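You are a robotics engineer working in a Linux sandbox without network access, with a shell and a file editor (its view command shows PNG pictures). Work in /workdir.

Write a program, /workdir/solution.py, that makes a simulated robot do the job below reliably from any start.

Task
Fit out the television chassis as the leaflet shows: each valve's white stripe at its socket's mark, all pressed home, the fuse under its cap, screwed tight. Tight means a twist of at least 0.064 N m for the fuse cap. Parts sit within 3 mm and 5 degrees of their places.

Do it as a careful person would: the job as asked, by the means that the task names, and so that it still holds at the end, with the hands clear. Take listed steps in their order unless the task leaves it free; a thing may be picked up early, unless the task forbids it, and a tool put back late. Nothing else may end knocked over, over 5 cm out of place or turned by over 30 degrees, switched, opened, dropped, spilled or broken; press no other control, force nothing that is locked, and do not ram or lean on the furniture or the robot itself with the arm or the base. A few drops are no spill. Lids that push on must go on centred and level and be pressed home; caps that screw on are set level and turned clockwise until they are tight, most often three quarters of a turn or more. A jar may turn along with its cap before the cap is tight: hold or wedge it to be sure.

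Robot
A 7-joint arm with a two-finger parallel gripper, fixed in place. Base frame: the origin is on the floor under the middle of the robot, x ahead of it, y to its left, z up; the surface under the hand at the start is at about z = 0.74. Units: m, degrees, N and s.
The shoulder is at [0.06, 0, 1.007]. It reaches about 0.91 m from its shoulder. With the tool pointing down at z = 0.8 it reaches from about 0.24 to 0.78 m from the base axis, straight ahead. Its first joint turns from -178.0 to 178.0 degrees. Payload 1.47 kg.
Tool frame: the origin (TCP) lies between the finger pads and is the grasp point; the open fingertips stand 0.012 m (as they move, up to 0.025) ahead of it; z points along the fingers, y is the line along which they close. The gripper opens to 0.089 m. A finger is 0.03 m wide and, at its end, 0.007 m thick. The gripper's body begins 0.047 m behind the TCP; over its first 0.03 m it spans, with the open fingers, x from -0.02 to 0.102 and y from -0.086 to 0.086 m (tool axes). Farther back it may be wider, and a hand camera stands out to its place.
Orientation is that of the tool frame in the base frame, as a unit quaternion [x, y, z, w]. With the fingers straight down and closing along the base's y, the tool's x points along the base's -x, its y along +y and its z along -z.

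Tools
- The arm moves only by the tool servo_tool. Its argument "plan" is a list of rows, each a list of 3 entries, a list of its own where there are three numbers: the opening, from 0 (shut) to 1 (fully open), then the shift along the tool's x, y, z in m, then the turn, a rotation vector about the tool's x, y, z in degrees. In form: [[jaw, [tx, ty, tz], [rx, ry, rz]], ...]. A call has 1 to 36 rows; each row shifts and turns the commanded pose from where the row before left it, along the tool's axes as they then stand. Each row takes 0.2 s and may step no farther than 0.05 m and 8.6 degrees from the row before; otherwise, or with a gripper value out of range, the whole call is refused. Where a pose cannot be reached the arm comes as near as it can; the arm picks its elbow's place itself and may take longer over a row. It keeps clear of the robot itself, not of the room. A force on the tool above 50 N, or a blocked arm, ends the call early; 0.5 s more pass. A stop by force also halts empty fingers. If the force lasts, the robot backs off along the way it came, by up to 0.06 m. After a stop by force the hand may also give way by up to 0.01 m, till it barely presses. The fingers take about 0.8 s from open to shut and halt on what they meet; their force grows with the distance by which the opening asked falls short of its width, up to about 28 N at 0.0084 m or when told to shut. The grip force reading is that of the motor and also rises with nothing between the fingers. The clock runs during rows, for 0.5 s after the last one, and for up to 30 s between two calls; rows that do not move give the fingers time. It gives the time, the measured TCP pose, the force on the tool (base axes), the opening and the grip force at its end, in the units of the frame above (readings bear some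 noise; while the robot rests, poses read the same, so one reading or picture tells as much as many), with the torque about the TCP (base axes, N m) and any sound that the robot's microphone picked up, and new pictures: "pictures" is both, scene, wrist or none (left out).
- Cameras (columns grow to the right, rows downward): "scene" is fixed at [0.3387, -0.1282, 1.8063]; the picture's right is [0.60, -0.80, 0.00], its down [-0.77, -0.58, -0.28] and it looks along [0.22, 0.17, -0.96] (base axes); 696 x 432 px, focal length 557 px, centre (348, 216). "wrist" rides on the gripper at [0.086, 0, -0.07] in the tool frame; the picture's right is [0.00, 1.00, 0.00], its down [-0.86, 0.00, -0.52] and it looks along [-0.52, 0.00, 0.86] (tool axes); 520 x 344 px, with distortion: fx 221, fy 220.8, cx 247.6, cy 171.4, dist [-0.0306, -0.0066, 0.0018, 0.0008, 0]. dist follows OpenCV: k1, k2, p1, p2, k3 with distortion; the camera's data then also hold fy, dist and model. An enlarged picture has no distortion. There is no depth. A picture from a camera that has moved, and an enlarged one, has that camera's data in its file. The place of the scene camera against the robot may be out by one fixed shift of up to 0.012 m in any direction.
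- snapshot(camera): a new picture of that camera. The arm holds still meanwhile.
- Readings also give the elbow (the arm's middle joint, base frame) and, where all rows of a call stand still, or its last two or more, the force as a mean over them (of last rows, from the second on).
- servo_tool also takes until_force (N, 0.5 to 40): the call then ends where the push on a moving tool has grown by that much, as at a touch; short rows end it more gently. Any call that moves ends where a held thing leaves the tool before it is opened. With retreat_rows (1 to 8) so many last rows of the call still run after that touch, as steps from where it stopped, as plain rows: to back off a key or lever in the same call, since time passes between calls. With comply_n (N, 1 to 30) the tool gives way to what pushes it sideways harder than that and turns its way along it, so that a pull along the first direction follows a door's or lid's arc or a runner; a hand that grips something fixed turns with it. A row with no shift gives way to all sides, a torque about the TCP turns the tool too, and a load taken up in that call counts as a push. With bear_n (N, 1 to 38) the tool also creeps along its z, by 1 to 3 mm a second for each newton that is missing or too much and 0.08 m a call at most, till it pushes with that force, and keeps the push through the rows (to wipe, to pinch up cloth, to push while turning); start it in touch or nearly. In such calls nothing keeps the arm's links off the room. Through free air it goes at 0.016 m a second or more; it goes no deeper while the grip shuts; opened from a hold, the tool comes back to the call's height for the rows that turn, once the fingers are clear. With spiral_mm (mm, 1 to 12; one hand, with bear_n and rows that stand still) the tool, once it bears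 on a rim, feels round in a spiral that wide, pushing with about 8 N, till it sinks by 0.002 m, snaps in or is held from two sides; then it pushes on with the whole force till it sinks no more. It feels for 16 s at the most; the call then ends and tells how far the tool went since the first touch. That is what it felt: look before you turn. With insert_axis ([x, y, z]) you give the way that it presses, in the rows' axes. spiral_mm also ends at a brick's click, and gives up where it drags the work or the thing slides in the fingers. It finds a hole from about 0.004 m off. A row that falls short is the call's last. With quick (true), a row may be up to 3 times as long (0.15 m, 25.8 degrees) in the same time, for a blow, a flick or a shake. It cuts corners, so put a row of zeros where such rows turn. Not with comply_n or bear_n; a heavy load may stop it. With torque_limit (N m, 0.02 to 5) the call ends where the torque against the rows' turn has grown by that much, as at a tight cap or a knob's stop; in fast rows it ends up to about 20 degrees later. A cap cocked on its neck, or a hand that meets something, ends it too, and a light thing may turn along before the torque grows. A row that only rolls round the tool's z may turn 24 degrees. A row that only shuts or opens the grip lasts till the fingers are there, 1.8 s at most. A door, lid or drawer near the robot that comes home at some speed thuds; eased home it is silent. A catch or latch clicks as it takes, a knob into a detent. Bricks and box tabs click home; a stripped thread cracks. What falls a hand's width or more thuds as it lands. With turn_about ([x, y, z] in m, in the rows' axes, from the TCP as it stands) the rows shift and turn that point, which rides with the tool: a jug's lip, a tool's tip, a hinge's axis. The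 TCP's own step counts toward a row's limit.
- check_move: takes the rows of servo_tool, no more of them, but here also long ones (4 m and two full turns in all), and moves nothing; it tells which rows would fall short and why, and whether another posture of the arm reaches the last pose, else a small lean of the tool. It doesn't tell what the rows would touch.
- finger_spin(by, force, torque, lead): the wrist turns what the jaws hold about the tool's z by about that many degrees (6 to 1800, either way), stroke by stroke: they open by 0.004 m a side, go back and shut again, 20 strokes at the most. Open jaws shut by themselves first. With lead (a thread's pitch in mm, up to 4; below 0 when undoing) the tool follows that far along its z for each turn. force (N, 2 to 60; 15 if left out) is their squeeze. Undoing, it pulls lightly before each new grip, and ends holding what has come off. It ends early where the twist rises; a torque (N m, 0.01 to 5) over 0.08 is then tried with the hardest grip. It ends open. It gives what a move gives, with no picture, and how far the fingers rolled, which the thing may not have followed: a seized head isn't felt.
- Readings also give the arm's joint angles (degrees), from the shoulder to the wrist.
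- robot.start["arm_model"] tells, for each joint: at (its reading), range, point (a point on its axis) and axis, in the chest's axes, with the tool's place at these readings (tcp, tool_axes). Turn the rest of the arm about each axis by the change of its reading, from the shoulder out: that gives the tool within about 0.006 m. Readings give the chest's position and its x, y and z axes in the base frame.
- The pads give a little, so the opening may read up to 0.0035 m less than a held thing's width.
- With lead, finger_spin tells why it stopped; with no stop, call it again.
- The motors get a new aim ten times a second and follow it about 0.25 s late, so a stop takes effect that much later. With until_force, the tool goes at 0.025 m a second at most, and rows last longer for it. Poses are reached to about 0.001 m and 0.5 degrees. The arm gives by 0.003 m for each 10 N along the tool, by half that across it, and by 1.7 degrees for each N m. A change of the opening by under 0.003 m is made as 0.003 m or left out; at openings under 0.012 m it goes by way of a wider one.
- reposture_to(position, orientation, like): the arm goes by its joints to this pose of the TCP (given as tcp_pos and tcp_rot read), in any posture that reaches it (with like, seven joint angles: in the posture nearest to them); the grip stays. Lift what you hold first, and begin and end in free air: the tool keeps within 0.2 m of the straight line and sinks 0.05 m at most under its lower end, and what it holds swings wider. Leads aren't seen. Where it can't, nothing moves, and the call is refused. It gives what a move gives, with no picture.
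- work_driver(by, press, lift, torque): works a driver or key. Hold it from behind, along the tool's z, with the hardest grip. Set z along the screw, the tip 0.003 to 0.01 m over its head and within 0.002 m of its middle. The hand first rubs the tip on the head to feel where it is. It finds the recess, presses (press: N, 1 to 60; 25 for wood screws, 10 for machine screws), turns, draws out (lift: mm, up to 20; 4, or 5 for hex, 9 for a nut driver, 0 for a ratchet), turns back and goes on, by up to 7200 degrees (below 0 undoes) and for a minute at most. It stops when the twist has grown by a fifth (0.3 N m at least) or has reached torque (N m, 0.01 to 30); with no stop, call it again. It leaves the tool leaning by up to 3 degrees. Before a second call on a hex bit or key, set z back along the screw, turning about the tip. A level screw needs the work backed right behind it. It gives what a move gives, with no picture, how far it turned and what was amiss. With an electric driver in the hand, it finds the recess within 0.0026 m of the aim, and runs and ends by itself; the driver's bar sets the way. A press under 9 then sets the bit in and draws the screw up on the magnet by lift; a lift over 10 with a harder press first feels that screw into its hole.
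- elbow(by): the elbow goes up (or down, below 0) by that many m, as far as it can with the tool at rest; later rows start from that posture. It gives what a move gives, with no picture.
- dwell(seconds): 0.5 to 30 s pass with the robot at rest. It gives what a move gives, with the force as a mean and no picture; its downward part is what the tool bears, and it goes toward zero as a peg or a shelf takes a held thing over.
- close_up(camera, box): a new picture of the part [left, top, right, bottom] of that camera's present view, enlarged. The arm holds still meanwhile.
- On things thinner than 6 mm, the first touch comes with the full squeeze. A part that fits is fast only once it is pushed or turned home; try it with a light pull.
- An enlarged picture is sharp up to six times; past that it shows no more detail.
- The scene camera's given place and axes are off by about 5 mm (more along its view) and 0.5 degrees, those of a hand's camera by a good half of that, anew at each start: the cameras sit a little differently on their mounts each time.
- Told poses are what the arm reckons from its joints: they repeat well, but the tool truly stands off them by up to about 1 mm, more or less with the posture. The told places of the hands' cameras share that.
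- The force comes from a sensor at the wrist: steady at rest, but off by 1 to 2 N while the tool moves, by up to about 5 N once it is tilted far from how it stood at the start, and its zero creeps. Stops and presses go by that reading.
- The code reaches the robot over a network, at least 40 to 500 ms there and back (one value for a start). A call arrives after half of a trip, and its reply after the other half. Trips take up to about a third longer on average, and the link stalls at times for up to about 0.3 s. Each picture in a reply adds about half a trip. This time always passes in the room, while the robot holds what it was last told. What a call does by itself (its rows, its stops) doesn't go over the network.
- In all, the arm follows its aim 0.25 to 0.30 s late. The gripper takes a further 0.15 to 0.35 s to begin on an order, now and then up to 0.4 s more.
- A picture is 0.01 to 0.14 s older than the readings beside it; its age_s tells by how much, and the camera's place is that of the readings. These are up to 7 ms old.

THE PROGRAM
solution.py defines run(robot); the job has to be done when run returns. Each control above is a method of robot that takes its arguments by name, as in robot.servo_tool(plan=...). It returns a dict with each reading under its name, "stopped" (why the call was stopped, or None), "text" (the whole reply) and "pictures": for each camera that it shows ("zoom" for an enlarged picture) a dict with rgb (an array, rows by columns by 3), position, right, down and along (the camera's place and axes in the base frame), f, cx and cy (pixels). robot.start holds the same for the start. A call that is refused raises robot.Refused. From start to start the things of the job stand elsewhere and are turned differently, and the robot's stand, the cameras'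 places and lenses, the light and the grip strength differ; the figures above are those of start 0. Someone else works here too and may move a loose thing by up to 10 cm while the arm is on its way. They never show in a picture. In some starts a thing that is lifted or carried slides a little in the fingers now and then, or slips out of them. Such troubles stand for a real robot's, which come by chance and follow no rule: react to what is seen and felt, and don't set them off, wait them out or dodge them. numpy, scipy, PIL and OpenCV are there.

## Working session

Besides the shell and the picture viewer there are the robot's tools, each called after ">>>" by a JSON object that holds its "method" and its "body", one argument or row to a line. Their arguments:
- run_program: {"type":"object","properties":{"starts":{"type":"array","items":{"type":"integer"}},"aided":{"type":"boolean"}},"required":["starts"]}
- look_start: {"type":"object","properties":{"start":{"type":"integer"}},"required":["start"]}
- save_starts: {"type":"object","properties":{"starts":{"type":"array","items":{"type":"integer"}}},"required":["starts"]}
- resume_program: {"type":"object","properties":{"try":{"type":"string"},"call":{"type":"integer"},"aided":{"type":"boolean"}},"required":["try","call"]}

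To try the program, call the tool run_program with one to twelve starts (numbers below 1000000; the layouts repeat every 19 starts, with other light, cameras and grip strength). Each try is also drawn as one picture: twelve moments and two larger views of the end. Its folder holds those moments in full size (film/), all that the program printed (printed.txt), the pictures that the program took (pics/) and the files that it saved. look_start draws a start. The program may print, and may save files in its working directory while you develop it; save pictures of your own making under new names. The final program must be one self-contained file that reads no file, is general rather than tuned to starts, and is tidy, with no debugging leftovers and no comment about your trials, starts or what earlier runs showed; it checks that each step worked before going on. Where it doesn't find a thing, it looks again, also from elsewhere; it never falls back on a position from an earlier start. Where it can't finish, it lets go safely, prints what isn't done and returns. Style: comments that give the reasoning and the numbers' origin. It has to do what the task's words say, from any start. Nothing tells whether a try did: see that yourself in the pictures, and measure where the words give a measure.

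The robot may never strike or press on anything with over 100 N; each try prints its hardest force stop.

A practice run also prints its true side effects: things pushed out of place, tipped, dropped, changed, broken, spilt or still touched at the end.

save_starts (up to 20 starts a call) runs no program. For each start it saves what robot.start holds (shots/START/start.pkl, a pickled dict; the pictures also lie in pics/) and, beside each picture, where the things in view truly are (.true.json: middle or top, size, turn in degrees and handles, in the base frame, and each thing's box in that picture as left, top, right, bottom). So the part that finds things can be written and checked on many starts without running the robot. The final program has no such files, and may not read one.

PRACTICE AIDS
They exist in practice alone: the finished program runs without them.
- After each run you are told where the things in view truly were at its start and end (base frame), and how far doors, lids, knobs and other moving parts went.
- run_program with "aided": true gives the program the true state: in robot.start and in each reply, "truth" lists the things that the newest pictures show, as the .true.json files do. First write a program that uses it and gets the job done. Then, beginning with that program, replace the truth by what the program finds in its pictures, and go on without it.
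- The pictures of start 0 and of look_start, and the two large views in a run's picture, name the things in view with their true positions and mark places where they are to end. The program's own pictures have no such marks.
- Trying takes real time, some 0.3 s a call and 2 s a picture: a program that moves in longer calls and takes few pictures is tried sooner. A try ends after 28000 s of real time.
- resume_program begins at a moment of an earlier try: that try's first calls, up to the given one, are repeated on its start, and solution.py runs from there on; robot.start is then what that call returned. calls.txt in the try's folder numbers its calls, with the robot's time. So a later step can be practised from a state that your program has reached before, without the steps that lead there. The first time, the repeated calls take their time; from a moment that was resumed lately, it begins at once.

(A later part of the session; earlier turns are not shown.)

```bash
cd /workdir; wc -l src/*.py; cat src/10_head.py src/20_model.py
```

```text
   193 src/10_head.py
   328 src/20_model.py
   320 src/30_vision.py
   340 src/40_bench.py
   195 src/50_space.py
   356 src/60_plan.py
   137 src/70_arm.py
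   155 src/75_scout.py
   291 src/80_job.py
  2315 total
"""Fit out the television chassis in the order of its leaflet.

The program keeps a model of the bench: every fixture and part is a rigid shape with a pose.
Poses come from the wrist camera alone, by fitting the shapes' edges to several pictures.
Grasps and paths are checked against that model. Each part is looked at, picked up, looked at
in the hand, pressed home by force readings, and looked at again. A part that cannot go
straight to its place is first set down in a better pose.

Lengths are in metres and angles in degrees, except in the shape tables, which are in mm.
"""
import copy
import functools
import itertools

import cv2
import numpy as np
from scipy.ndimage import binary_dilation
from scipy.spatial.transform import Rotation

MM = 1e-3
X, Y, Z = np.eye(3)


class Trouble(Exception):
    """A step did not work. The caller lets go safely, looks again and tries anew."""


# ---------------------------------------------------------------------------------------------
# Geometry
# ---------------------------------------------------------------------------------------------

def norm(v):
    return np.linalg.norm(v, axis=-1)


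def unit(v):
    v = np.asarray(v, float)
    return v / np.maximum(norm(v), 1e-12)[..., None]


def dot(a, b):
    return np.einsum("...i,...i->...", a, b)


def cross(a, b):
    """Like np.cross, but several times faster on small arrays."""
    a, b = np.asarray(a), np.asarray(b)
    return a[..., [1, 2, 0]] * b[..., [2, 0, 1]] - a[..., [2, 0, 1]] * b[..., [1, 2, 0]]


def rotation(vector):
    """Rotation matrices of rotation vectors (radians)."""
    vector = np.asarray(vector, float)
    return Rotation.from_rotvec(vector.reshape(-1, 3)).as_matrix().reshape(vector.shape + (3,))


def rotation_vector(R):
    return Rotation.from_matrix(R.reshape(-1, 3, 3)).as_rotvec().reshape(R.shape[:-1])


def turn(axis, degrees):
    return rotation(np.radians(degrees)[..., None] * axis)


def swing(a, b):
    """The shortest rotation that takes the direction a to b."""
    return rotation(unit(cross(a, b)) * np.radians(angle(a, b))[..., None])


def angle(a, b):
    return np.degrees(np.arccos(np.clip(dot(unit(a), unit(b)), -1, 1)))


def azimuth(v):
    return np.degrees(np.arctan2(v[..., 1], v[..., 0]))


def heading(degrees):
    return turn(Z, degrees)[..., 0]


def wrap(degrees):
    return (degrees + 180) % 360 - 180


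def grid(*axes):
    """All combinations of the values, one to a row."""
    return np.stack(np.meshgrid(*axes, indexing="ij"), -1).reshape(-1, len(axes))


def pose(R, p):
    """4 x 4 poses from rotations and positions; batches broadcast."""
    R, p = np.asarray(R), np.asarray(p)
    T = np.zeros(np.broadcast_shapes(R.shape[:-2], p.shape[:-1]) + (4, 4))
    T[..., :3, :3], T[..., :3, 3], T[..., 3, 3] = R, p, 1
    return T


def shift(p):
    return pose(np.eye(3), p)


def inverse(T):
    R = np.swapaxes(T[..., :3, :3], -1, -2)
    return pose(R, -(R @ T[..., :3, 3:])[..., 0])


def apply(T, points):
    """Points (n, 3) under poses (..., 4, 4), giving (..., n, 3)."""
    return np.atleast_2d(points) @ np.swapaxes(T[..., :3, :3], -1, -2) + T[..., None, :3, 3]


def nudge(T, move, spin, about):
    """The pose T turned by the rotation vector spin about a point, then moved."""
    R = rotation(spin)
    return pose(R, about + move - R @ about) @ T


class Solids:
    """A set of boxes and cylinders; each is a pose, three half sizes and a flag for round."""

    def __init__(self, poses, half, round_):
        self.poses = np.reshape(poses, (-1, 4, 4))
        self.half = np.reshape(half, (-1, 3))
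        self.round = np.asarray(round_, bool)

    @staticmethod
    def join(sets):
        return Solids(*(np.concatenate(column) for column in
                        zip(*((s.poses, s.half, s.round) for s in sets))))

    def placed(self, T):
        return Solids(T @ self.poses, self.half, self.round)

    def only(self, keep):
        return Solids(self.poses[keep], self.half[keep], self.round[keep])

    def outlines(self):
        """Sixteen points round each solid, whose hull encloses it."""
        octagon = heading(np.arange(22.5, 360, 45)) * 1.08
        ring = np.where(self.round[:, None, None], octagon, np.sign(octagon))
        return apply(self.poses, np.concatenate([ring - Z, ring + Z], 1) * self.half[:, None])

    def skin(self, spacing):
        """Points all over the surfaces."""
        found = []
        for T, half, round_ in zip(self.poses, self.half, self.round):
            cube = grid(*(np.linspace(-1, 1, int(2 * h / spacing) + 2) for h in half))
            cube = cube[np.abs(cube).max(1) == 1]
            if round_:
                cube[:, :2] = unit(cube[:, :2]) * np.abs(cube[:, :2]).max(1, keepdims=True)
            found.append(apply(T, cube * half))
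        return np.concatenate(found)

    def distances(self, points):
        """Signed distance of each point (n, 3) from each solid, as (solids, n)."""
        local = np.abs(apply(inverse(self.poses), points))
        over = local - self.half[:, None]
        over[self.round, :, :2] = (np.hypot(local[self.round, :, 0], local[self.round, :, 1])
                                   - self.half[self.round, :1])[..., None] * [1, 0] - [0, 1]
        outside = np.maximum(over, 0)
        deepest = np.maximum(np.maximum(over[..., 0], over[..., 1]), over[..., 2])
        return np.sqrt(dot(outside, outside)) + np.minimum(deepest, 0)

    def near(self, points, radius):
        return self.only(self.distances(points).min(1) < radius)

    def hide(self, points, eye, own=False):
        """Which points a solid hides from the eye. Solids are shrunk by 1 mm so that they do
        not hide their own faces. A shape's own solids only enclose it, so one that holds the
        point is looked through."""
        if not len(points) or not len(self.half):
            return np.zeros(len(points), bool)
        half = np.maximum(self.half - MM, 0.2 * MM)[:, None]
        back = inverse(self.poses)
        start = apply(back, points)
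        ray = apply(back, eye) - start + 1e-12
        ends = (-half - start) / ray, (half - start) / ray
        enter, leave = np.minimum(*ends).max(-1), np.maximum(*ends).min(-1)
        a, b = dot(ray[..., :2], ray[..., :2]), dot(ray[..., :2], start[..., :2])
        c = dot(start[..., :2], start[..., :2]) - half[..., 0] ** 2
        root = np.sqrt(np.maximum(b * b - a * c, 0))
        enter = np.where(self.round[:, None], np.maximum(enter, (-b - root) / a), enter)
        leave = np.where(self.round[:, None], np.minimum(leave, (-b + root) / a), leave)
        return ((0 < (enter if own else leave)) & (enter < leave) & (enter < 1)).any(0)

    def top(self, points, floor):
        """Height of the highest upright solid over each point, or floor where there is none."""
        local = np.abs(apply(inverse(self.poses), points))
        over = (local[..., :2] <= self.half[:, None, :2]).all(-1)
        return np.where(over, (self.poses[:, 2, 3] + self.half[:, 2])[:, None], floor).max(0)


# ---------------------------------------------------------------------------------------------
# The kit: colours and shapes
# ---------------------------------------------------------------------------------------------

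# Mean and spread of log(red / green), log(blue / green) and log brightness, measured in
# pictures against the chassis's grey and the light nearby, so that cast and shadows drop out.
# Shiny surfaces have several rows, as they mirror lamp, room or mat.
COLOURS = (
    ("table", (0.06, -0.075, 0.05), (0.022, 0.022, 0.15)),
    ("mat", (-0.29, -0.11, -0.65), (0.04, 0.03, 0.25)),
    ("wood", (0.20, -0.22, -0.03), (0.04, 0.05, 0.18)),
    ("chassis", (0.0, 0.0, 0.08), (0.012, 0.015, 0.15)),
    ("metal", (0.0, 0.095, 0.50), (0.025, 0.022, 0.30)),
    ("metal", (0.03, 0.075, 0.12), (0.028, 0.04, 0.18)),
    ("metal", (-0.07, 0.01, -0.35), (0.06, 0.04, 0.20)),
    ("mirror", (0.0, 0.09, -0.46), (0.025, 0.07, 0.20)),
    ("mirror", (-0.03, 0.11, -0.05), (0.02, 0.028, 0.36)),
    ("glass", (0.0, 0.07, -0.69), (0.028, 0.046, 0.37)),
    ("glass", (0.02, -0.04, -0.52), (0.03, 0.05, 0.36)),
    ("black", (0.02, 0.08, -0.85), (0.03, 0.04, 0.35)),
    ("brown", (0.45, -0.22, -0.57), (0.08, 0.11, 0.30)),
    ("red", (1.0, 0.02, -0.55), (0.18, 0.05, 0.25)),
    ("blue", (-0.29, 0.62, -0.33), (0.07, 0.08, 0.20)),
    ("cream", (0.07, -0.14, 0.33), (0.02, 0.025, 0.20)),
    ("gold", (0.23, -0.52, -0.12), (0.05, 0.09, 0.30)),
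    ("white", (0.03, 0.02, 0.35), (0.025, 0.025, 0.20)),
)
COLOUR_NAMES = list(dict.fromkeys(row[0] for row in COLOURS))
GROUNDS = 4  # the first four colours are what parts lie on


class Shape:
    """A rigid shape as the camera and the planner need it. Built in mm, kept in m.

    edges:  point, tangent, the normals of the two faces that meet there, and whether the edge
            is sharp (seen whenever one face is) or smooth (seen only as part of the outline)
    paint:  point, normal, area and colour of patches of the surface
    solids: boxes and cylinders that enclose it
    """
    FACETS = 32  # round things as 32-gons are true to 0.1 mm

    def __init__(self, spacing=4):
        self.spacing = spacing
        self.edges, self.paint = np.zeros((0, 13)), np.zeros((0, 8))
        self.solids = Solids([], [], [])

    def add_edges(self, points, tangent, face, other_face, sharp):
        columns = np.broadcast_arrays(points * MM, tangent, face, other_face)
        rows = np.concatenate(columns, -1).reshape(-1, 12)
        self.edges = np.r_[self.edges, np.c_[rows, np.full(len(rows), sharp)]]

    def add_paint(self, points, normal, area, colour):
        rows = np.concatenate(np.broadcast_arrays(points * MM, normal), -1).reshape(-1, 6)
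        extra = [area / len(rows), COLOUR_NAMES.index(colour)]
        self.paint = np.r_[self.paint, np.c_[rows, np.tile(extra, (len(rows), 1))]]

    def between(self, a, b, spacing):
        count = max(1, round(float(norm(np.subtract(b, a))) / spacing))
        return np.linspace(a, b, 2 * count + 1)[1::2]

    def solid(self, low, high, round_=False):
        low, high = np.array(low) * MM, np.array(high) * MM
        self.solids = Solids.join([self.solids,
                                   Solids(shift((low + high) / 2), abs(high - low) / 2, [round_])])
        return self

    def rod(self, radius, bottom, top, at=(0, 0)):
        return self.solid((at[0] - radius, at[1] - radius, bottom),
                          (at[0] + radius, at[1] + radius, top), True)

    def lathe(self, *profile, at=(0, 0)):
        """A surface of revolution. The profile runs outward and upward; each entry is radius,
        height, whether that ring is sharp, and the colour from there to the next ring."""
        def revolve(r, z, count, phase=0.0):
            return heading((np.arange(count) + phase) * 360 / count) * r + z * Z

        centre = np.array([*at, 0])
        rings = np.array([entry[:2] for entry in profile], float)
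        slopes = unit(np.diff(rings, axis=0))
        normals = np.c_[slopes[:, 1], -slopes[:, 0]]
        for k, (r, z, sharp, colour) in enumerate(profile):
            count = int(np.clip(2 * np.pi * r / 2.5, 12, self.FACETS))
            if r > 0 and sharp is not None:
                sides = normals[max(k - 1, 0)], normals[min(k, len(normals) - 1)]
                self.add_edges(centre + revolve(r, z, count), cross(Z, revolve(1, 0, count)),
                               revolve(*sides[0], count), revolve(*sides[1], count), sharp)
            if k == len(normals):
                break
            length = norm(rings[k + 1] - rings[k])
            if abs(slopes[k, 1]) > 0.3 and length > 2.5:
                for r, z in self.between(rings[k], rings[k + 1], self.spacing):
                    self.add_edges(centre + revolve(r, z, self.FACETS),
                                   revolve(*slopes[k], self.FACETS),
                                   revolve(*normals[k], self.FACETS, -0.5),
                                   revolve(*normals[k], self.FACETS, 0.5), False)
            if colour:
                bands = self.between(rings[k], rings[k + 1], 2 * self.spacing)
                for n, (r, z) in enumerate(bands):
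                    count = 10 if r > 6 else 5
                    self.add_paint(centre + revolve(r, z, count, n / 2),
                                   revolve(*normals[k], count, n / 2),
                                   2 * np.pi * r * length / len(bands), colour)
        return self

    def ring(self, radius, height, at=(0, 0)):
        """A circle drawn on a face that looks up."""
        return self.lathe((radius, height, True, None), (0, height, None, None), at=at)

    def label(self, low, high, height):
        """A rectangle drawn on a face that looks up."""
        corners = [np.array([x, y, height]) for x, y in
                   (low, (high[0], low[1]), high, (low[0], high[1]))]
        for a, b in zip(corners, corners[1:] + corners[:1]):
            self.add_edges(self.between(a, b, 2), unit(b - a), Z, Z, True)
        return self

    def box(self, low, high, colour=None, bevel=0.0, sharp=True):
        """A box; the outline of a bevelled one lies a little inside its corners."""
        centre, half = np.add(low, high) / 2, np.subtract(high, low) / 2
        for along, u, v in ((X, Y, Z), (Y, Z, X), (Z, X, Y)):
            for a, b in itertools.product((u, -u), (v, -v)):
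                middle, reach = centre + (a + b) * (half - 0.2 * bevel), along * (half - bevel)
                self.add_edges(self.between(middle - reach, middle + reach, self.spacing),
                               along, a, b, sharp)
            spots = [self.between(-w * half, w * half, 2 * self.spacing) for w in (u, v)]
            for face in (along, -along) if colour else ():
                self.add_paint(centre + face * half + spots[0][:, None] + spots[1], face,
                               4 * (u @ half) * (v @ half), colour)
        return self.solid(low, high)


def valve(base, radius, shoulder, top):
    """A valve; height 0 is the underside of its base, below which the spigot reaches 12 mm."""
    glass = [(13.5, 21, None, "glass"), (radius, 28, False, "glass")] if radius > 15 else \
        [(radius, 21, None, "glass")]
    return (Shape()
            .lathe((0, 0, None, None), (14.3, 0, True, base), (14.3, 20, True, None),
                   (13.5, 21, None, None))
            .lathe(*glass, (radius - 0.2, shoulder, False, "mirror"),
                   (0.82 * radius, top - 3.4, False, "mirror"),
                   (0.4 * radius, top, False, "mirror"), (0, top, None, None))
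            .rod(4, -12, 0).rod(14.5, 0, 21).rod(radius, 25 if radius > 15 else 21, top - 3)
            .rod(0.8 * radius, top - 3, top))


def cup(colour, radius, height, chamfer, bore, hole=0):
    """A cap or can, open below, perhaps with a hole in its top."""
    return (Shape(min(4, height / 6))
            .lathe((0, 0, None, None), (bore, 0, True, colour), (radius, 0, True, colour),
                   (radius, height - chamfer, False, colour),
                   (radius - chamfer, height, True, colour), (hole, height, True, None))
            .rod(radius, 0, height))


def selector():
    shape = Shape(3).box((-7, -14, 0), (7, 14, 20), "blue", 2, False)
    for pin in ((0, -8), (0, 8)):
        shape.rod(2, -10, 0, pin).lathe((0, -10, None, None), (1.2, -10, False, None),
                                        (2, -8.8, False, "gold"), (2, 0, None, None), at=pin)
    return shape


class Clamp:
    """A way for the pads to close on a part: along the y of a frame in it, to that width. They
    may touch it on lines at these x of the frame, from z = low to high. pitches are the angles
    about that y from which the tool may come."""

    def __init__(self, width, low, high, lines=(0,), frame=np.eye(4), pitches=None):
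        self.width, self.frame = width * MM, frame
        self.contacts = grid(lines, [0], np.arange(low, high)) * MM
        self.step = 2.5 * MM if high - low < 35 else 5 * MM
        self.pitches = pitches or np.arange(-180, 180, 3 * self.step / MM)


def endwise(height):
    """The frame of a clamp that closes on a part's ends, which lie round that height."""
    return pose(turn(X, 90), height * MM * Z)


class Kind:
    """A kind of part.

    clamps:  ways to hold it, the usual one first
    mouth:   how far above its pressed place it would land on the rim of its seat
    snaps:   whether it is a push fit, which is heard to snap in at 14 to 20 N
    loose:   how far above its pressed place it stands by itself
    ring:    radius and height of a circle that shows on one end only, if colours do not tell
    """

    def __init__(self, name, shape, count, clamps, mouth, snaps=True, loose=0.0, ring=None):
        self.name, self.shape, self.count, self.clamps = name, shape, count, clamps
        self.mouth, self.snaps, self.loose = mouth * MM, snaps, loose * MM
        self.ring = ring and Shape().lathe(
            *[(ring[0], ring[1], True, None), (0, ring[1], None, None)] if ring[1] else
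            [(0, 0, None, None), (ring[0], 0, True, None)])
        solids, self.width = shape.solids, clamps[0].width
        self.bottom = (solids.poses[:, 2, 3] - solids.half[:, 2]).min()
        self.top = (solids.poses[:, 2, 3] + solids.half[:, 2]).max()
        self.middle = (self.bottom + self.top) / 2 * Z
        self.size = np.hypot((self.top - self.bottom) / 2, solids.half[:, :2].max())
        self.small = self.size < 0.025


# Sizes are measured in close-ups, heights of seats by touch.
SPIGOT = Clamp(8, -12, -1)
TALL = Kind("tall valve", valve("brown", 14.5, 68, 77), 2, [Clamp(29, 2, 68), SPIGOT], 12)
SHORT = Kind("short valve", valve("black", 13.5, 46, 55), 4, [Clamp(28.5, 2, 46), SPIGOT], 12)
FAT = Kind("fat valve", valve("red", 19, 68, 77.5).rod(4, 77, 86).lathe(
    (4, 78, None, "white"), (4, 85, False, "white"), (3.2, 86, True, "white"),
    (0, 86, None, None)), 1, [Clamp(38, 28, 68), SPIGOT], 12)
CAN = Kind("screening can", cup("metal", 18.7, 73, 1.6, 18, hole=7.8), 4,
           [Clamp(38, 2, 71), Clamp(73, -6, 12, frame=endwise(36.5), pitches=[0])], 11.5,
           ring=(7.8, 73))
TOP_CAP = Kind("top cap", cup("white", 9, 16, 1.2, 5.2), 1, [Clamp(18, 0, 15)], 9.3,
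               loose=3, ring=(5.2, 0))
FUSE_CAP = Kind("fuse cap", cup("red", 10.9, 22, 0.7, 8.2), 1, [Clamp(22, 0, 21)], 8,
                snaps=False, loose=3.5, ring=(8.2, 0))
KNOB = Kind("knob", Shape(3).lathe(
    (0, 0, None, None), (3.5, 0, True, "cream"), (15, 0, True, "cream"),
    (15, 16, False, "cream"), (14.2, 17, True, "cream"), (7, 19.5, True, "gold"),
    (0, 19.5, None, None)).rod(15, 0, 17).rod(10, 17, 19), 2, [Clamp(30, 0, 16)], 14,
    loose=1.5, ring=(7, 19.5))
FUSE = Kind("fuse", Shape(2).lathe(
    (0, 0, None, "white"), (3.15, 0, True, None), (3.15, 6, None, "white"), (3.15, 26, None, None),
    (3.15, 32, True, "white"), (0, 32, None, None)).rod(3.15, 0, 32), 1, [Clamp(6.3, 0, 32)], 22,
    snaps=False, loose=8)
SELECTOR = Kind("voltage selector", selector(), 1, [
    Clamp(28, 1.5, 19, lines=(-4, 0, 4)), Clamp(30, -8, 9, frame=endwise(5)),
    Clamp(14, 1.5, 19, lines=(-9, 0, 9), frame=pose(turn(Z, 90), 0 * Z))], 9.7, loose=5)
VALVES = (TALL, FAT, SHORT)
KINDS = (*VALVES, CAN, TOP_CAP, FUSE_CAP, KNOB, FUSE, SELECTOR)

# The chassis's frame: the middle of its top, x toward the back row, so that the marks lie
# toward -x of their sockets. Seats are (x, y, height of the seated part's underside).
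SEATS = {
    TALL: [(66, -145, 12), (66, -79, 12)],
    FAT: [(66, 7, 12)],
    SHORT: [(-2, y, 12) for y in (-145, -79, -11, 57)],
    CAN: [(-2, y, 0.5) for y in (-145, -79, -11, 57)],
    TOP_CAP: [(66, 7, 88.9)],
    SELECTOR: [(-66, 57, 11)],
    FUSE: [(-55, 132, 1)],
    FUSE_CAP: [(-55, 132, 15.3)],
    KNOB: [(-66, -138, 3.5), (-66, -63, 3.5)],
}
CHASSIS_HEIGHT, MAT_HEIGHT, WOOD_HEIGHT = 37 * MM, 8 * MM, 14 * MM
RACK_HOLES = grid((-95, -31, 33, 97), (-35, 35), [0])
RACK_LEDGES = grid((-63, 1, 65), (-45, 45), [0])  # free flat places near an edge
CHASSIS_LEDGES = [(-76, -100, 0), (-76, -20, 0), (-76, 10, 0), (-76, 97, 0), (-35, -150, 0)]
FUSE_HOLES = grid((-31, 31), [0], [-14])  # the block has one; which end is not known beforehand


def chassis_shape():
    shape = Shape(15).box((-95, -167, -37), (95, 167, 0), bevel=2.5, sharp=False)
    shape.box((35, 82, 0), (75, 157, 57.5)).solid((20, 97, 0), (90, 142, 50))  # transformer
    shape.spacing = 4
    for kind, colour in ((TALL, "brown"), (FAT, "red"), (SHORT, "black")):
        for x, y, _ in SEATS[kind]:
            shape.rod(16, 0, 12, (x, y)).lathe(
                (16.1, 0, True, colour), (16.1, 11, False, None), (15, 12, None, colour),
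                (5.5, 12, None, None), at=(x, y))
            shape.label((x - 15, y - 1.7), (x - 10.6, y + 1.7), 12.2)
            shape.label((x - 27.5, y - 1.6), (x - 19.4, y + 1.6), 0.2)
    x, y, _ = SEATS[SELECTOR][0]
    shape.box((x - 11, y - 18, 0), (x + 11, y + 18, 11))
    shape.ring(2.3, 11, (x, y - 8)).ring(2.3, 11, (x, y + 8))
    at = SEATS[FUSE][0][:2]
    shape.rod(11, 0, 17, at).rod(7.3, 17, 23, at).ring(3.55, 20.8, at).lathe(
        (11, 0, True, "black"), (11, 15.8, False, "black"), (7.3, 15.8, None, None), at=at)
    for x, y, _ in SEATS[KNOB]:
        shape.rod(8, 0, 3, (x, y)).rod(3, 3, 17, (x, y)).lathe(
            (3, 4, None, None), (3, 14, None, None), at=(x, y))
    for x, y in grid((-88, -40, 32), (-158, -110, -45, 25, 85)):
        shape.add_paint(np.array([x, y, 0]), Z, 800, "chassis")
    return shape


def rack_shape():
    shape = Shape(10).box((-125, -65, -14), (125, 65, 0))
    for hole in RACK_HOLES:
        shape.ring(10.25, 0, hole[:2])
    return shape


CHASSIS, RACK = chassis_shape(), rack_shape()
MAT = Shape(20).box((-135, -365, -8), (135, 365, 0))
BLOCK = Shape(6).box((-50, -23, -14), (50, 23, 0))
TABLE = Shape().solid((-450, -1200, -100), (800, 1200, 0))
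# The leaflet is an A3 board on a wedge. Its frame: the middle of its lower edge, x up the board.
LEAFLET = Shape(15).box((0, -210, -3), (300, 210, 0)).solid((0, -210, -250), (300, 210, 0))
LEAFLET_SLOPE = 60
LEAFLET_CORNERS = np.array([(x, y, z) for x, z in ((0, 0), (300, 0), (95, -165))
                            for y in (-212, 212)]) * MM


class Body:
    """A shape at a pose. For a part, kind is set, and seat once it has been put there."""

    def __init__(self, shape, T, kind=None):
        self.shape, self.T, self.kind = shape, T, kind
        self.seat, self.rating, self.keyed = None, 0, False

    @property
    def axis(self):
        return self.T[:3, 2]

    @property
    def middle(self):
        return apply(self.T, self.kind.middle if self.kind else np.zeros(3))[0]

    @property
    def solids(self):
        return self.shape.solids.placed(self.T)

    def flipped(self):
        """The same part with its ends exchanged."""
        centre = np.average(self.shape.paint[:, 2], weights=self.shape.paint[:, 6])
        return part_at(self.kind, self.T @ pose(turn(Y, 180), 2 * centre * Z))


def part_at(kind, T):
    return Body(kind.shape, T, kind)


def solids_of(bodies):
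    return Solids.join([TABLE.solids.only([])] + [body.solids for body in bodies])
```

```bash
cd /workdir; cat src/70_arm.py src/75_scout.py
```

```text
# ---------------------------------------------------------------------------------------------
# The arm: moving, pressing and taking pictures
# ---------------------------------------------------------------------------------------------

# How far the arm yields (m/N) outward, sideways and upward. Most of it is in the joints, so a
# push straight down would also shove the chassis, which slides at about 6 N.
GIVE = np.array([[0.6, 0, 0.32], [0, 0.8, 0], [0.32, 0, 0.65]]) * MM


class Arm:
    """The robot's calls in terms of poses. tool is the measured pose; aim is the commanded one,
    from which rows count; load is the part in the hand and its pose in the tool's frame."""

    def __init__(self, robot, optics):
        self.robot, self.optics = robot, optics
        self.read(robot.start)
        self.aim, self.opening, self.load, self.snapped = self.tool, FULL_OPENING, None, False
        self.kinematics = Kinematics(robot.start, self.tool)
        wrist = robot.start["pictures"]["wrist"]
        axes = np.transpose([wrist["right"], wrist["down"], wrist["along"]])
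        self.camera = inverse(self.tool) @ pose(axes, wrist["position"])
        self.f, self.centre = wrist["f"], np.array([wrist["cx"], wrist["cy"]])
        self.size = np.array(np.shape(wrist["rgb"])[1::-1])

    @property
    def hand(self):
        if self.load:
            return hand_for(self.load[0].kind.width).holding(self.load[0].shape, self.load[1])
        return hand_for(self.opening)

    def read(self, reply):
        self.tool = pose(Rotation.from_quat(reply["tcp_rot"]).as_matrix(), reply["tcp_pos"])
        self.joints, self.width = np.array(reply["joint angles"]), reply["grip_width"]
        self.force = np.array(reply.get("mean force", reply["wrist_force"]))

    def holds(self, kind):
        """The pads give by up to 3.5 mm; any other width means that something else is held."""
        return -4 * MM < self.width - kind.width < 2 * MM

    def check(self, reply, may_touch=False):
        """Take in a reply; True if the call ran to its end."""
        self.read(reply)
        self.snapped |= "snap" in (reply.get("heard") or "")
        if reply["stopped"]:
            self.aim = self.tool
        if self.load and self.width < self.load[0].kind.width - 4 * MM:
            raise Trouble(f"the {self.load[0].kind.name} has left the fingers")
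        if reply["stopped"] and not (may_touch and "force" in reply["stopped"]):
            raise Trouble(reply["stopped"])
        return not reply["stopped"]

    def slide(self, target, stride=0.015, **touch):
        """Go straight to a pose, and rest for two rows so that the force is read as a mean.
        Returns False if a touch ended it early."""
        change, jaw = inverse(self.aim) @ target, float(self.opening / FULL_OPENING)
        spin = rotation_vector(change[:3, :3])
        count = int(max(norm(change[:3, 3]) / stride, np.degrees(norm(spin)) / 6)) + 1
        rows = [[jaw, (rotation(-k * spin / count) @ change[:3, 3] / count).tolist(),
                 np.degrees(spin / count).tolist()] for k in range(count)]
        rows += [[jaw, [0, 0, 0], [0, 0, 0]]] * 2
        self.aim = target
        return all(self.check(self.robot.servo_tool(plan=rows[first:first + 36], **touch), touch)
                   for first in range(0, len(rows), 36))

    def approach(self, target):
        """Go close to things, slowly; returns False if something is touched on the way."""
        if not self.slide(target, until_force=5):
            return False
        if norm(self.tool[:3, 3] - target[:3, 3]) > 4 * MM:
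            self.aim = self.tool
            raise Trouble("the arm falls short")
        return True

    def grip(self, opening):
        self.opening = opening
        row = [float(opening / FULL_OPENING), [0, 0, 0], [0, 0, 0]]
        self.read(self.robot.servo_tool(plan=[row]))

    def rest(self, seconds=0.6):
        self.check(self.robot.dwell(seconds=seconds))

    def hop(self, joints, target=None):
        """Go straight in the joints to a posture; target is its exact pose, if that matters."""
        target = self.kinematics.forward(joints[None])[0][0] if target is None else target
        try:
            reply = self.robot.reposture_to(
                position=target[:3, 3].tolist(), like=joints.tolist(),
                orientation=Rotation.from_matrix(target[:3, :3]).as_quat().tolist())
        except self.robot.Refused:  # then the same way in rows
            count = int(np.abs(joints - self.joints).max() / 10) + 2
            for waypoint in self.kinematics.forward(np.linspace(self.joints, joints, count))[0][1:]:
                self.slide(waypoint, 0.04)
            self.slide(target)
        else:
            self.aim = target
            self.check(reply)

    def press(self, goal, push, rim=np.inf):
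        """Lower the tool toward goal till it bears push, then take the load off again.
        Returns the height above goal that it came down to.

        Each step adds 3 N and lets most of the sideways force go, so the part centres itself on
        chamfers. Higher up than rim it pushes with 9 N at most: a valve passes its mouth at 7 N.
        """
        def step(move):
            upright = rotation(0.7 * rotation_vector(goal[:3, :3] @ self.tool[:3, :3].T))
            self.slide(pose(upright @ self.aim[:3, :3], self.aim[:3, 3] + move))
            return self.force - zero

        outward = turn(Z, azimuth(goal[:3, 3] - self.kinematics.shoulder))
        give, zero, load = outward @ GIVE @ outward.T, self.force, np.zeros(3)
        self.snapped = False
        for _ in range(45):
            height = self.tool[2, 3] - goal[2, 3]
            if load[2] > (push if height < rim else min(push, 9)) or height < -5 * MM:
                break
            if load[2] > 1:
                load = step(give @ (load * [0.8, 0.8, 0] - min(3, push) * Z))
            else:
                load = step(give @ (load * [0.7, 0.7, 0]) - 1.4 * MM * Z)
        for _ in range(4):
            if load[2] > 2.5:
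                self.aim = pose(goal[:3, :3], self.aim[:3, 3])
                load = step(give @ (0.8 * load))
        return height

    def picture(self, place, radius):
        """An enlarged picture of what lies within a radius of a place."""
        local = apply(inverse(self.tool @ self.camera), place)[0]
        centre = self.centre + self.f * local[:2] / max(local[2], 0.02)
        half = max(self.f * radius / max(local[2], 0.02), self.size[1] / 12) * np.array([1.5, 1])
        low = np.clip(centre - half, 0, self.size - 24)
        box = np.r_[low, np.clip(centre + half, low + 24, self.size)].astype(int)
        picture = self.robot.close_up(camera="wrist", box=box.tolist())["pictures"]["zoom"]
        return View(picture, self.optics, hand_for(round(self.width, 3)).fingers.placed(self.tool))


# ---------------------------------------------------------------------------------------------
# Getting about the bench and looking at things
# ---------------------------------------------------------------------------------------------

def toward(heading_, tilt):
    """The direction that leans from the vertical by tilt toward that heading."""
    return turn(Z, heading_) @ turn(Y, tilt) @ Z


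class Scout:
    def __init__(self, arm, bench, planner):
        self.arm, self.bench, self.planner = arm, bench, planner

    def withdraw(self, room=None):
        """Rise straight up till the hand, and what it holds, are well clear."""
        arm = self.arm
        clear, _ = self.planner.way_out(arm.aim, arm.joints, room or self.planner.room(), arm.hand)
        if norm(clear[:3, 3] - arm.aim[:3, 3]) > 6 * MM:
            arm.slide(clear)

    def travel(self, target, joints):
        room = self.planner.room()
        self.withdraw(room)
        route = self.planner.route(self.arm.joints, joints, room, self.arm.hand)
        if route is None:
            raise Trouble("no free way for the arm")
        for posture in route[:-1]:
            self.arm.hop(posture)
        self.arm.hop(joints, target)
        self.arm.rest()  # the arm lags, and a picture is older than the pose told with it

    def hover(self, tool, joints):
        """Go to where the way in to a tool pose begins."""
        self.travel(*self.planner.way_out(tool, joints, self.planner.room(), self.arm.hand))

    def look(self, place, wishes, radius, distances=(0.2, 0.24, 0.29), part=None, facing=None):
        """Views of a place from about these directions, as far as the arm can get there."""
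        arm, views = self.arm, []
        self.withdraw()
        for wish in wishes:
            found = self.planner.viewpoint(place, wish, radius, distances, arm.camera, arm.joints,
                                           part, facing)
            if found:
                self.travel(*found)
                if arm.opening < FULL_OPENING:  # open fingers hide least
                    arm.grip(FULL_OPENING)
                views.append(arm.picture(place, radius))
        return views

    def find_chassis(self):
        """Find the chassis from high up, and return views of it from all round."""
        bench = self.bench
        for x, y in ((0.55, 0), (0.55, 0.3), (0.55, -0.3), (0.4, 0), (0.4, 0.4), (0.4, -0.4)):
            bench.chassis = None
            for view in self.look(np.array([x, y, 0.78]), [Z], 0.3, (0.44, 0.48), facing=0):
                T = bench.spot_chassis(view, (0.766, 0.786, 0.806))  # the table is at about 0.74
                bench.chassis = T if T is None else Body(CHASSIS, T)
            if not bench.chassis:
                continue
            views = []
            for facing, tilt in ((0, -16), (0, 24), (90, 10), (150, -6), (0, -30), (-90, 10), (-150, -6)):
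                views += self.look(bench.chassis.middle + [0.02, -0.02, 0.01],
                                   [toward(facing, -tilt)], 0.085, (0.25, 0.29), facing=facing)
            if bench.calibrate(views) > 0.45:
                return views
        raise Trouble("the chassis is not in sight")

    def sweep(self, wish):
        """Overlapping views of the whole bench."""
        middle, views = self.bench.chassis.middle * [1, 1, 0] + self.bench.table.middle * Z, []
        for row, x in enumerate((-0.16, 0.02, 0.18)):
            for y in np.linspace(-0.5, 0.46, 7)[::1 - row % 2 * 2]:
                place = middle + [x, y, 0]
                views += self.look(place, [wish], 0.16, (0.36, 0.4), facing=azimuth(place) / 2)
        return views

    def survey(self):
        """Build the model of the bench."""
        bench = self.bench
        close, views = self.find_chassis(), []
        for wish in (Z, toward(90, 20), toward(-90, 20)):
            views += self.sweep(wish)
            if not bench.mat:  # more views of the chassis tell the camera's mount better
                spots = apply(bench.chassis.T, grid((-0.06, 0.06), (-0.12, 0, 0.06), [0]))
                bench.calibrate(close + [view for view in views if view.shows(spots).sum() > 1])
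            if bench.find_fixtures(views):
                bench.find_bare_ground(views)
                return self.collect(views)
        raise Trouble("mat, rack, block or leaflet are not in sight")

    def collect(self, views, centre=None, radius=None):
        """Add the missing parts that these views show, each after a close look."""
        bench = self.bench
        known = list(bench.parts)
        leads = bench.find_parts(views, centre, radius)
        gone = [part for part in sorted(set(bench.parts) - set(known), key=lambda part: part.middle[1])
                if not self.inspect(part) and part.rating > 0.5]
        for part in gone if centre is None else ():  # clearly seen before, so it has been moved
            if bench.missing(part.kind):
                self.search_round(part.middle)
        holes = [part_at(FUSE, shift(hole)) for hole in apply(bench.block.T, FUSE_HOLES * MM)]
        holes.sort(key=lambda fuse: -bench.refine(part_at(FUSE, fuse.T), views).rating)
        for lead in holes + leads[:10]:
            rivals = next(kinds for kinds in SIZE_CLASSES if lead.kind in kinds)
            if any(map(bench.missing, rivals)) and not any(overlap(lead, part) for part in bench.parts):
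                self.inspect(lead)

    def inspect(self, part):
        """Look closely at the place of a part. Returns the part as found there, or None.
        The ends of a part tell which way round it is, so a lying one is seen from both."""
        for _ in range(2):
            if abs(part.axis[2]) > 0.9:
                first, tilts = azimuth(-part.middle), ((0, 42), (120, 36), (240, 36))
            else:
                first, tilts = azimuth(part.axis), ((0, 42), (90, 0), (180, 42))
            views = self.look(part.middle, [toward(first + turn_, tilt) for turn_, tilt in tilts],
                              part.kind.size + 0.022, part=part)
            before, part = part, self.bench.recognise(part, views)
            if part is None:
                return None
            part.views = views
            if norm(part.middle - before.middle) < 0.015 and abs(part.axis @ before.axis) > 0.8:
                break
        return part

    def search_round(self, place):
        """Look for missing parts within 16 cm of a place; others move things by up to 10 cm."""
        place, views = place * [1, 1, 0] + self.bench.table.middle * Z, []
        for step in [0 * X, *0.08 * heading(np.arange(45, 360, 90))]:
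            views += self.look(place + step, [Z], 0.13, (0.3, 0.34, 0.38))
        self.collect(views, place, 0.16)

    def search(self, kind, place):
        """Look for a missing part round the place where it last was, then everywhere."""
        if place is not None:
            self.search_round(place)
        for wish in (Z, toward(90, 25), toward(-90, 25)):
            if self.bench.missing(kind):
                self.collect(self.sweep(wish))

    def read_stripe(self, valve_):
        """How far a standing valve's stripe lies off its -x, or None if it cannot be seen.
        Seen within 25 degrees of head-on, it is measured to a degree."""
        others, views = self.bench.solids(valve_), list(valve_.views)
        spare = list(azimuth(-valve_.middle) + np.array([180, 60, -60, 150, -150, 90, -90]))
        while True:
            stripe = find_stripe(valve_, views, others)
            if not spare or stripe and stripe[1] < 25:
                return stripe and stripe[0]
            side = spare.pop(0)
            if stripe:
                side, spare = azimuth(-valve_.T[:3, 0]) + stripe[0], []
            views += self.look(valve_.T[:3, 3] + 0.015 * Z, [toward(side, 45)], 0.04, part=valve_)
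```

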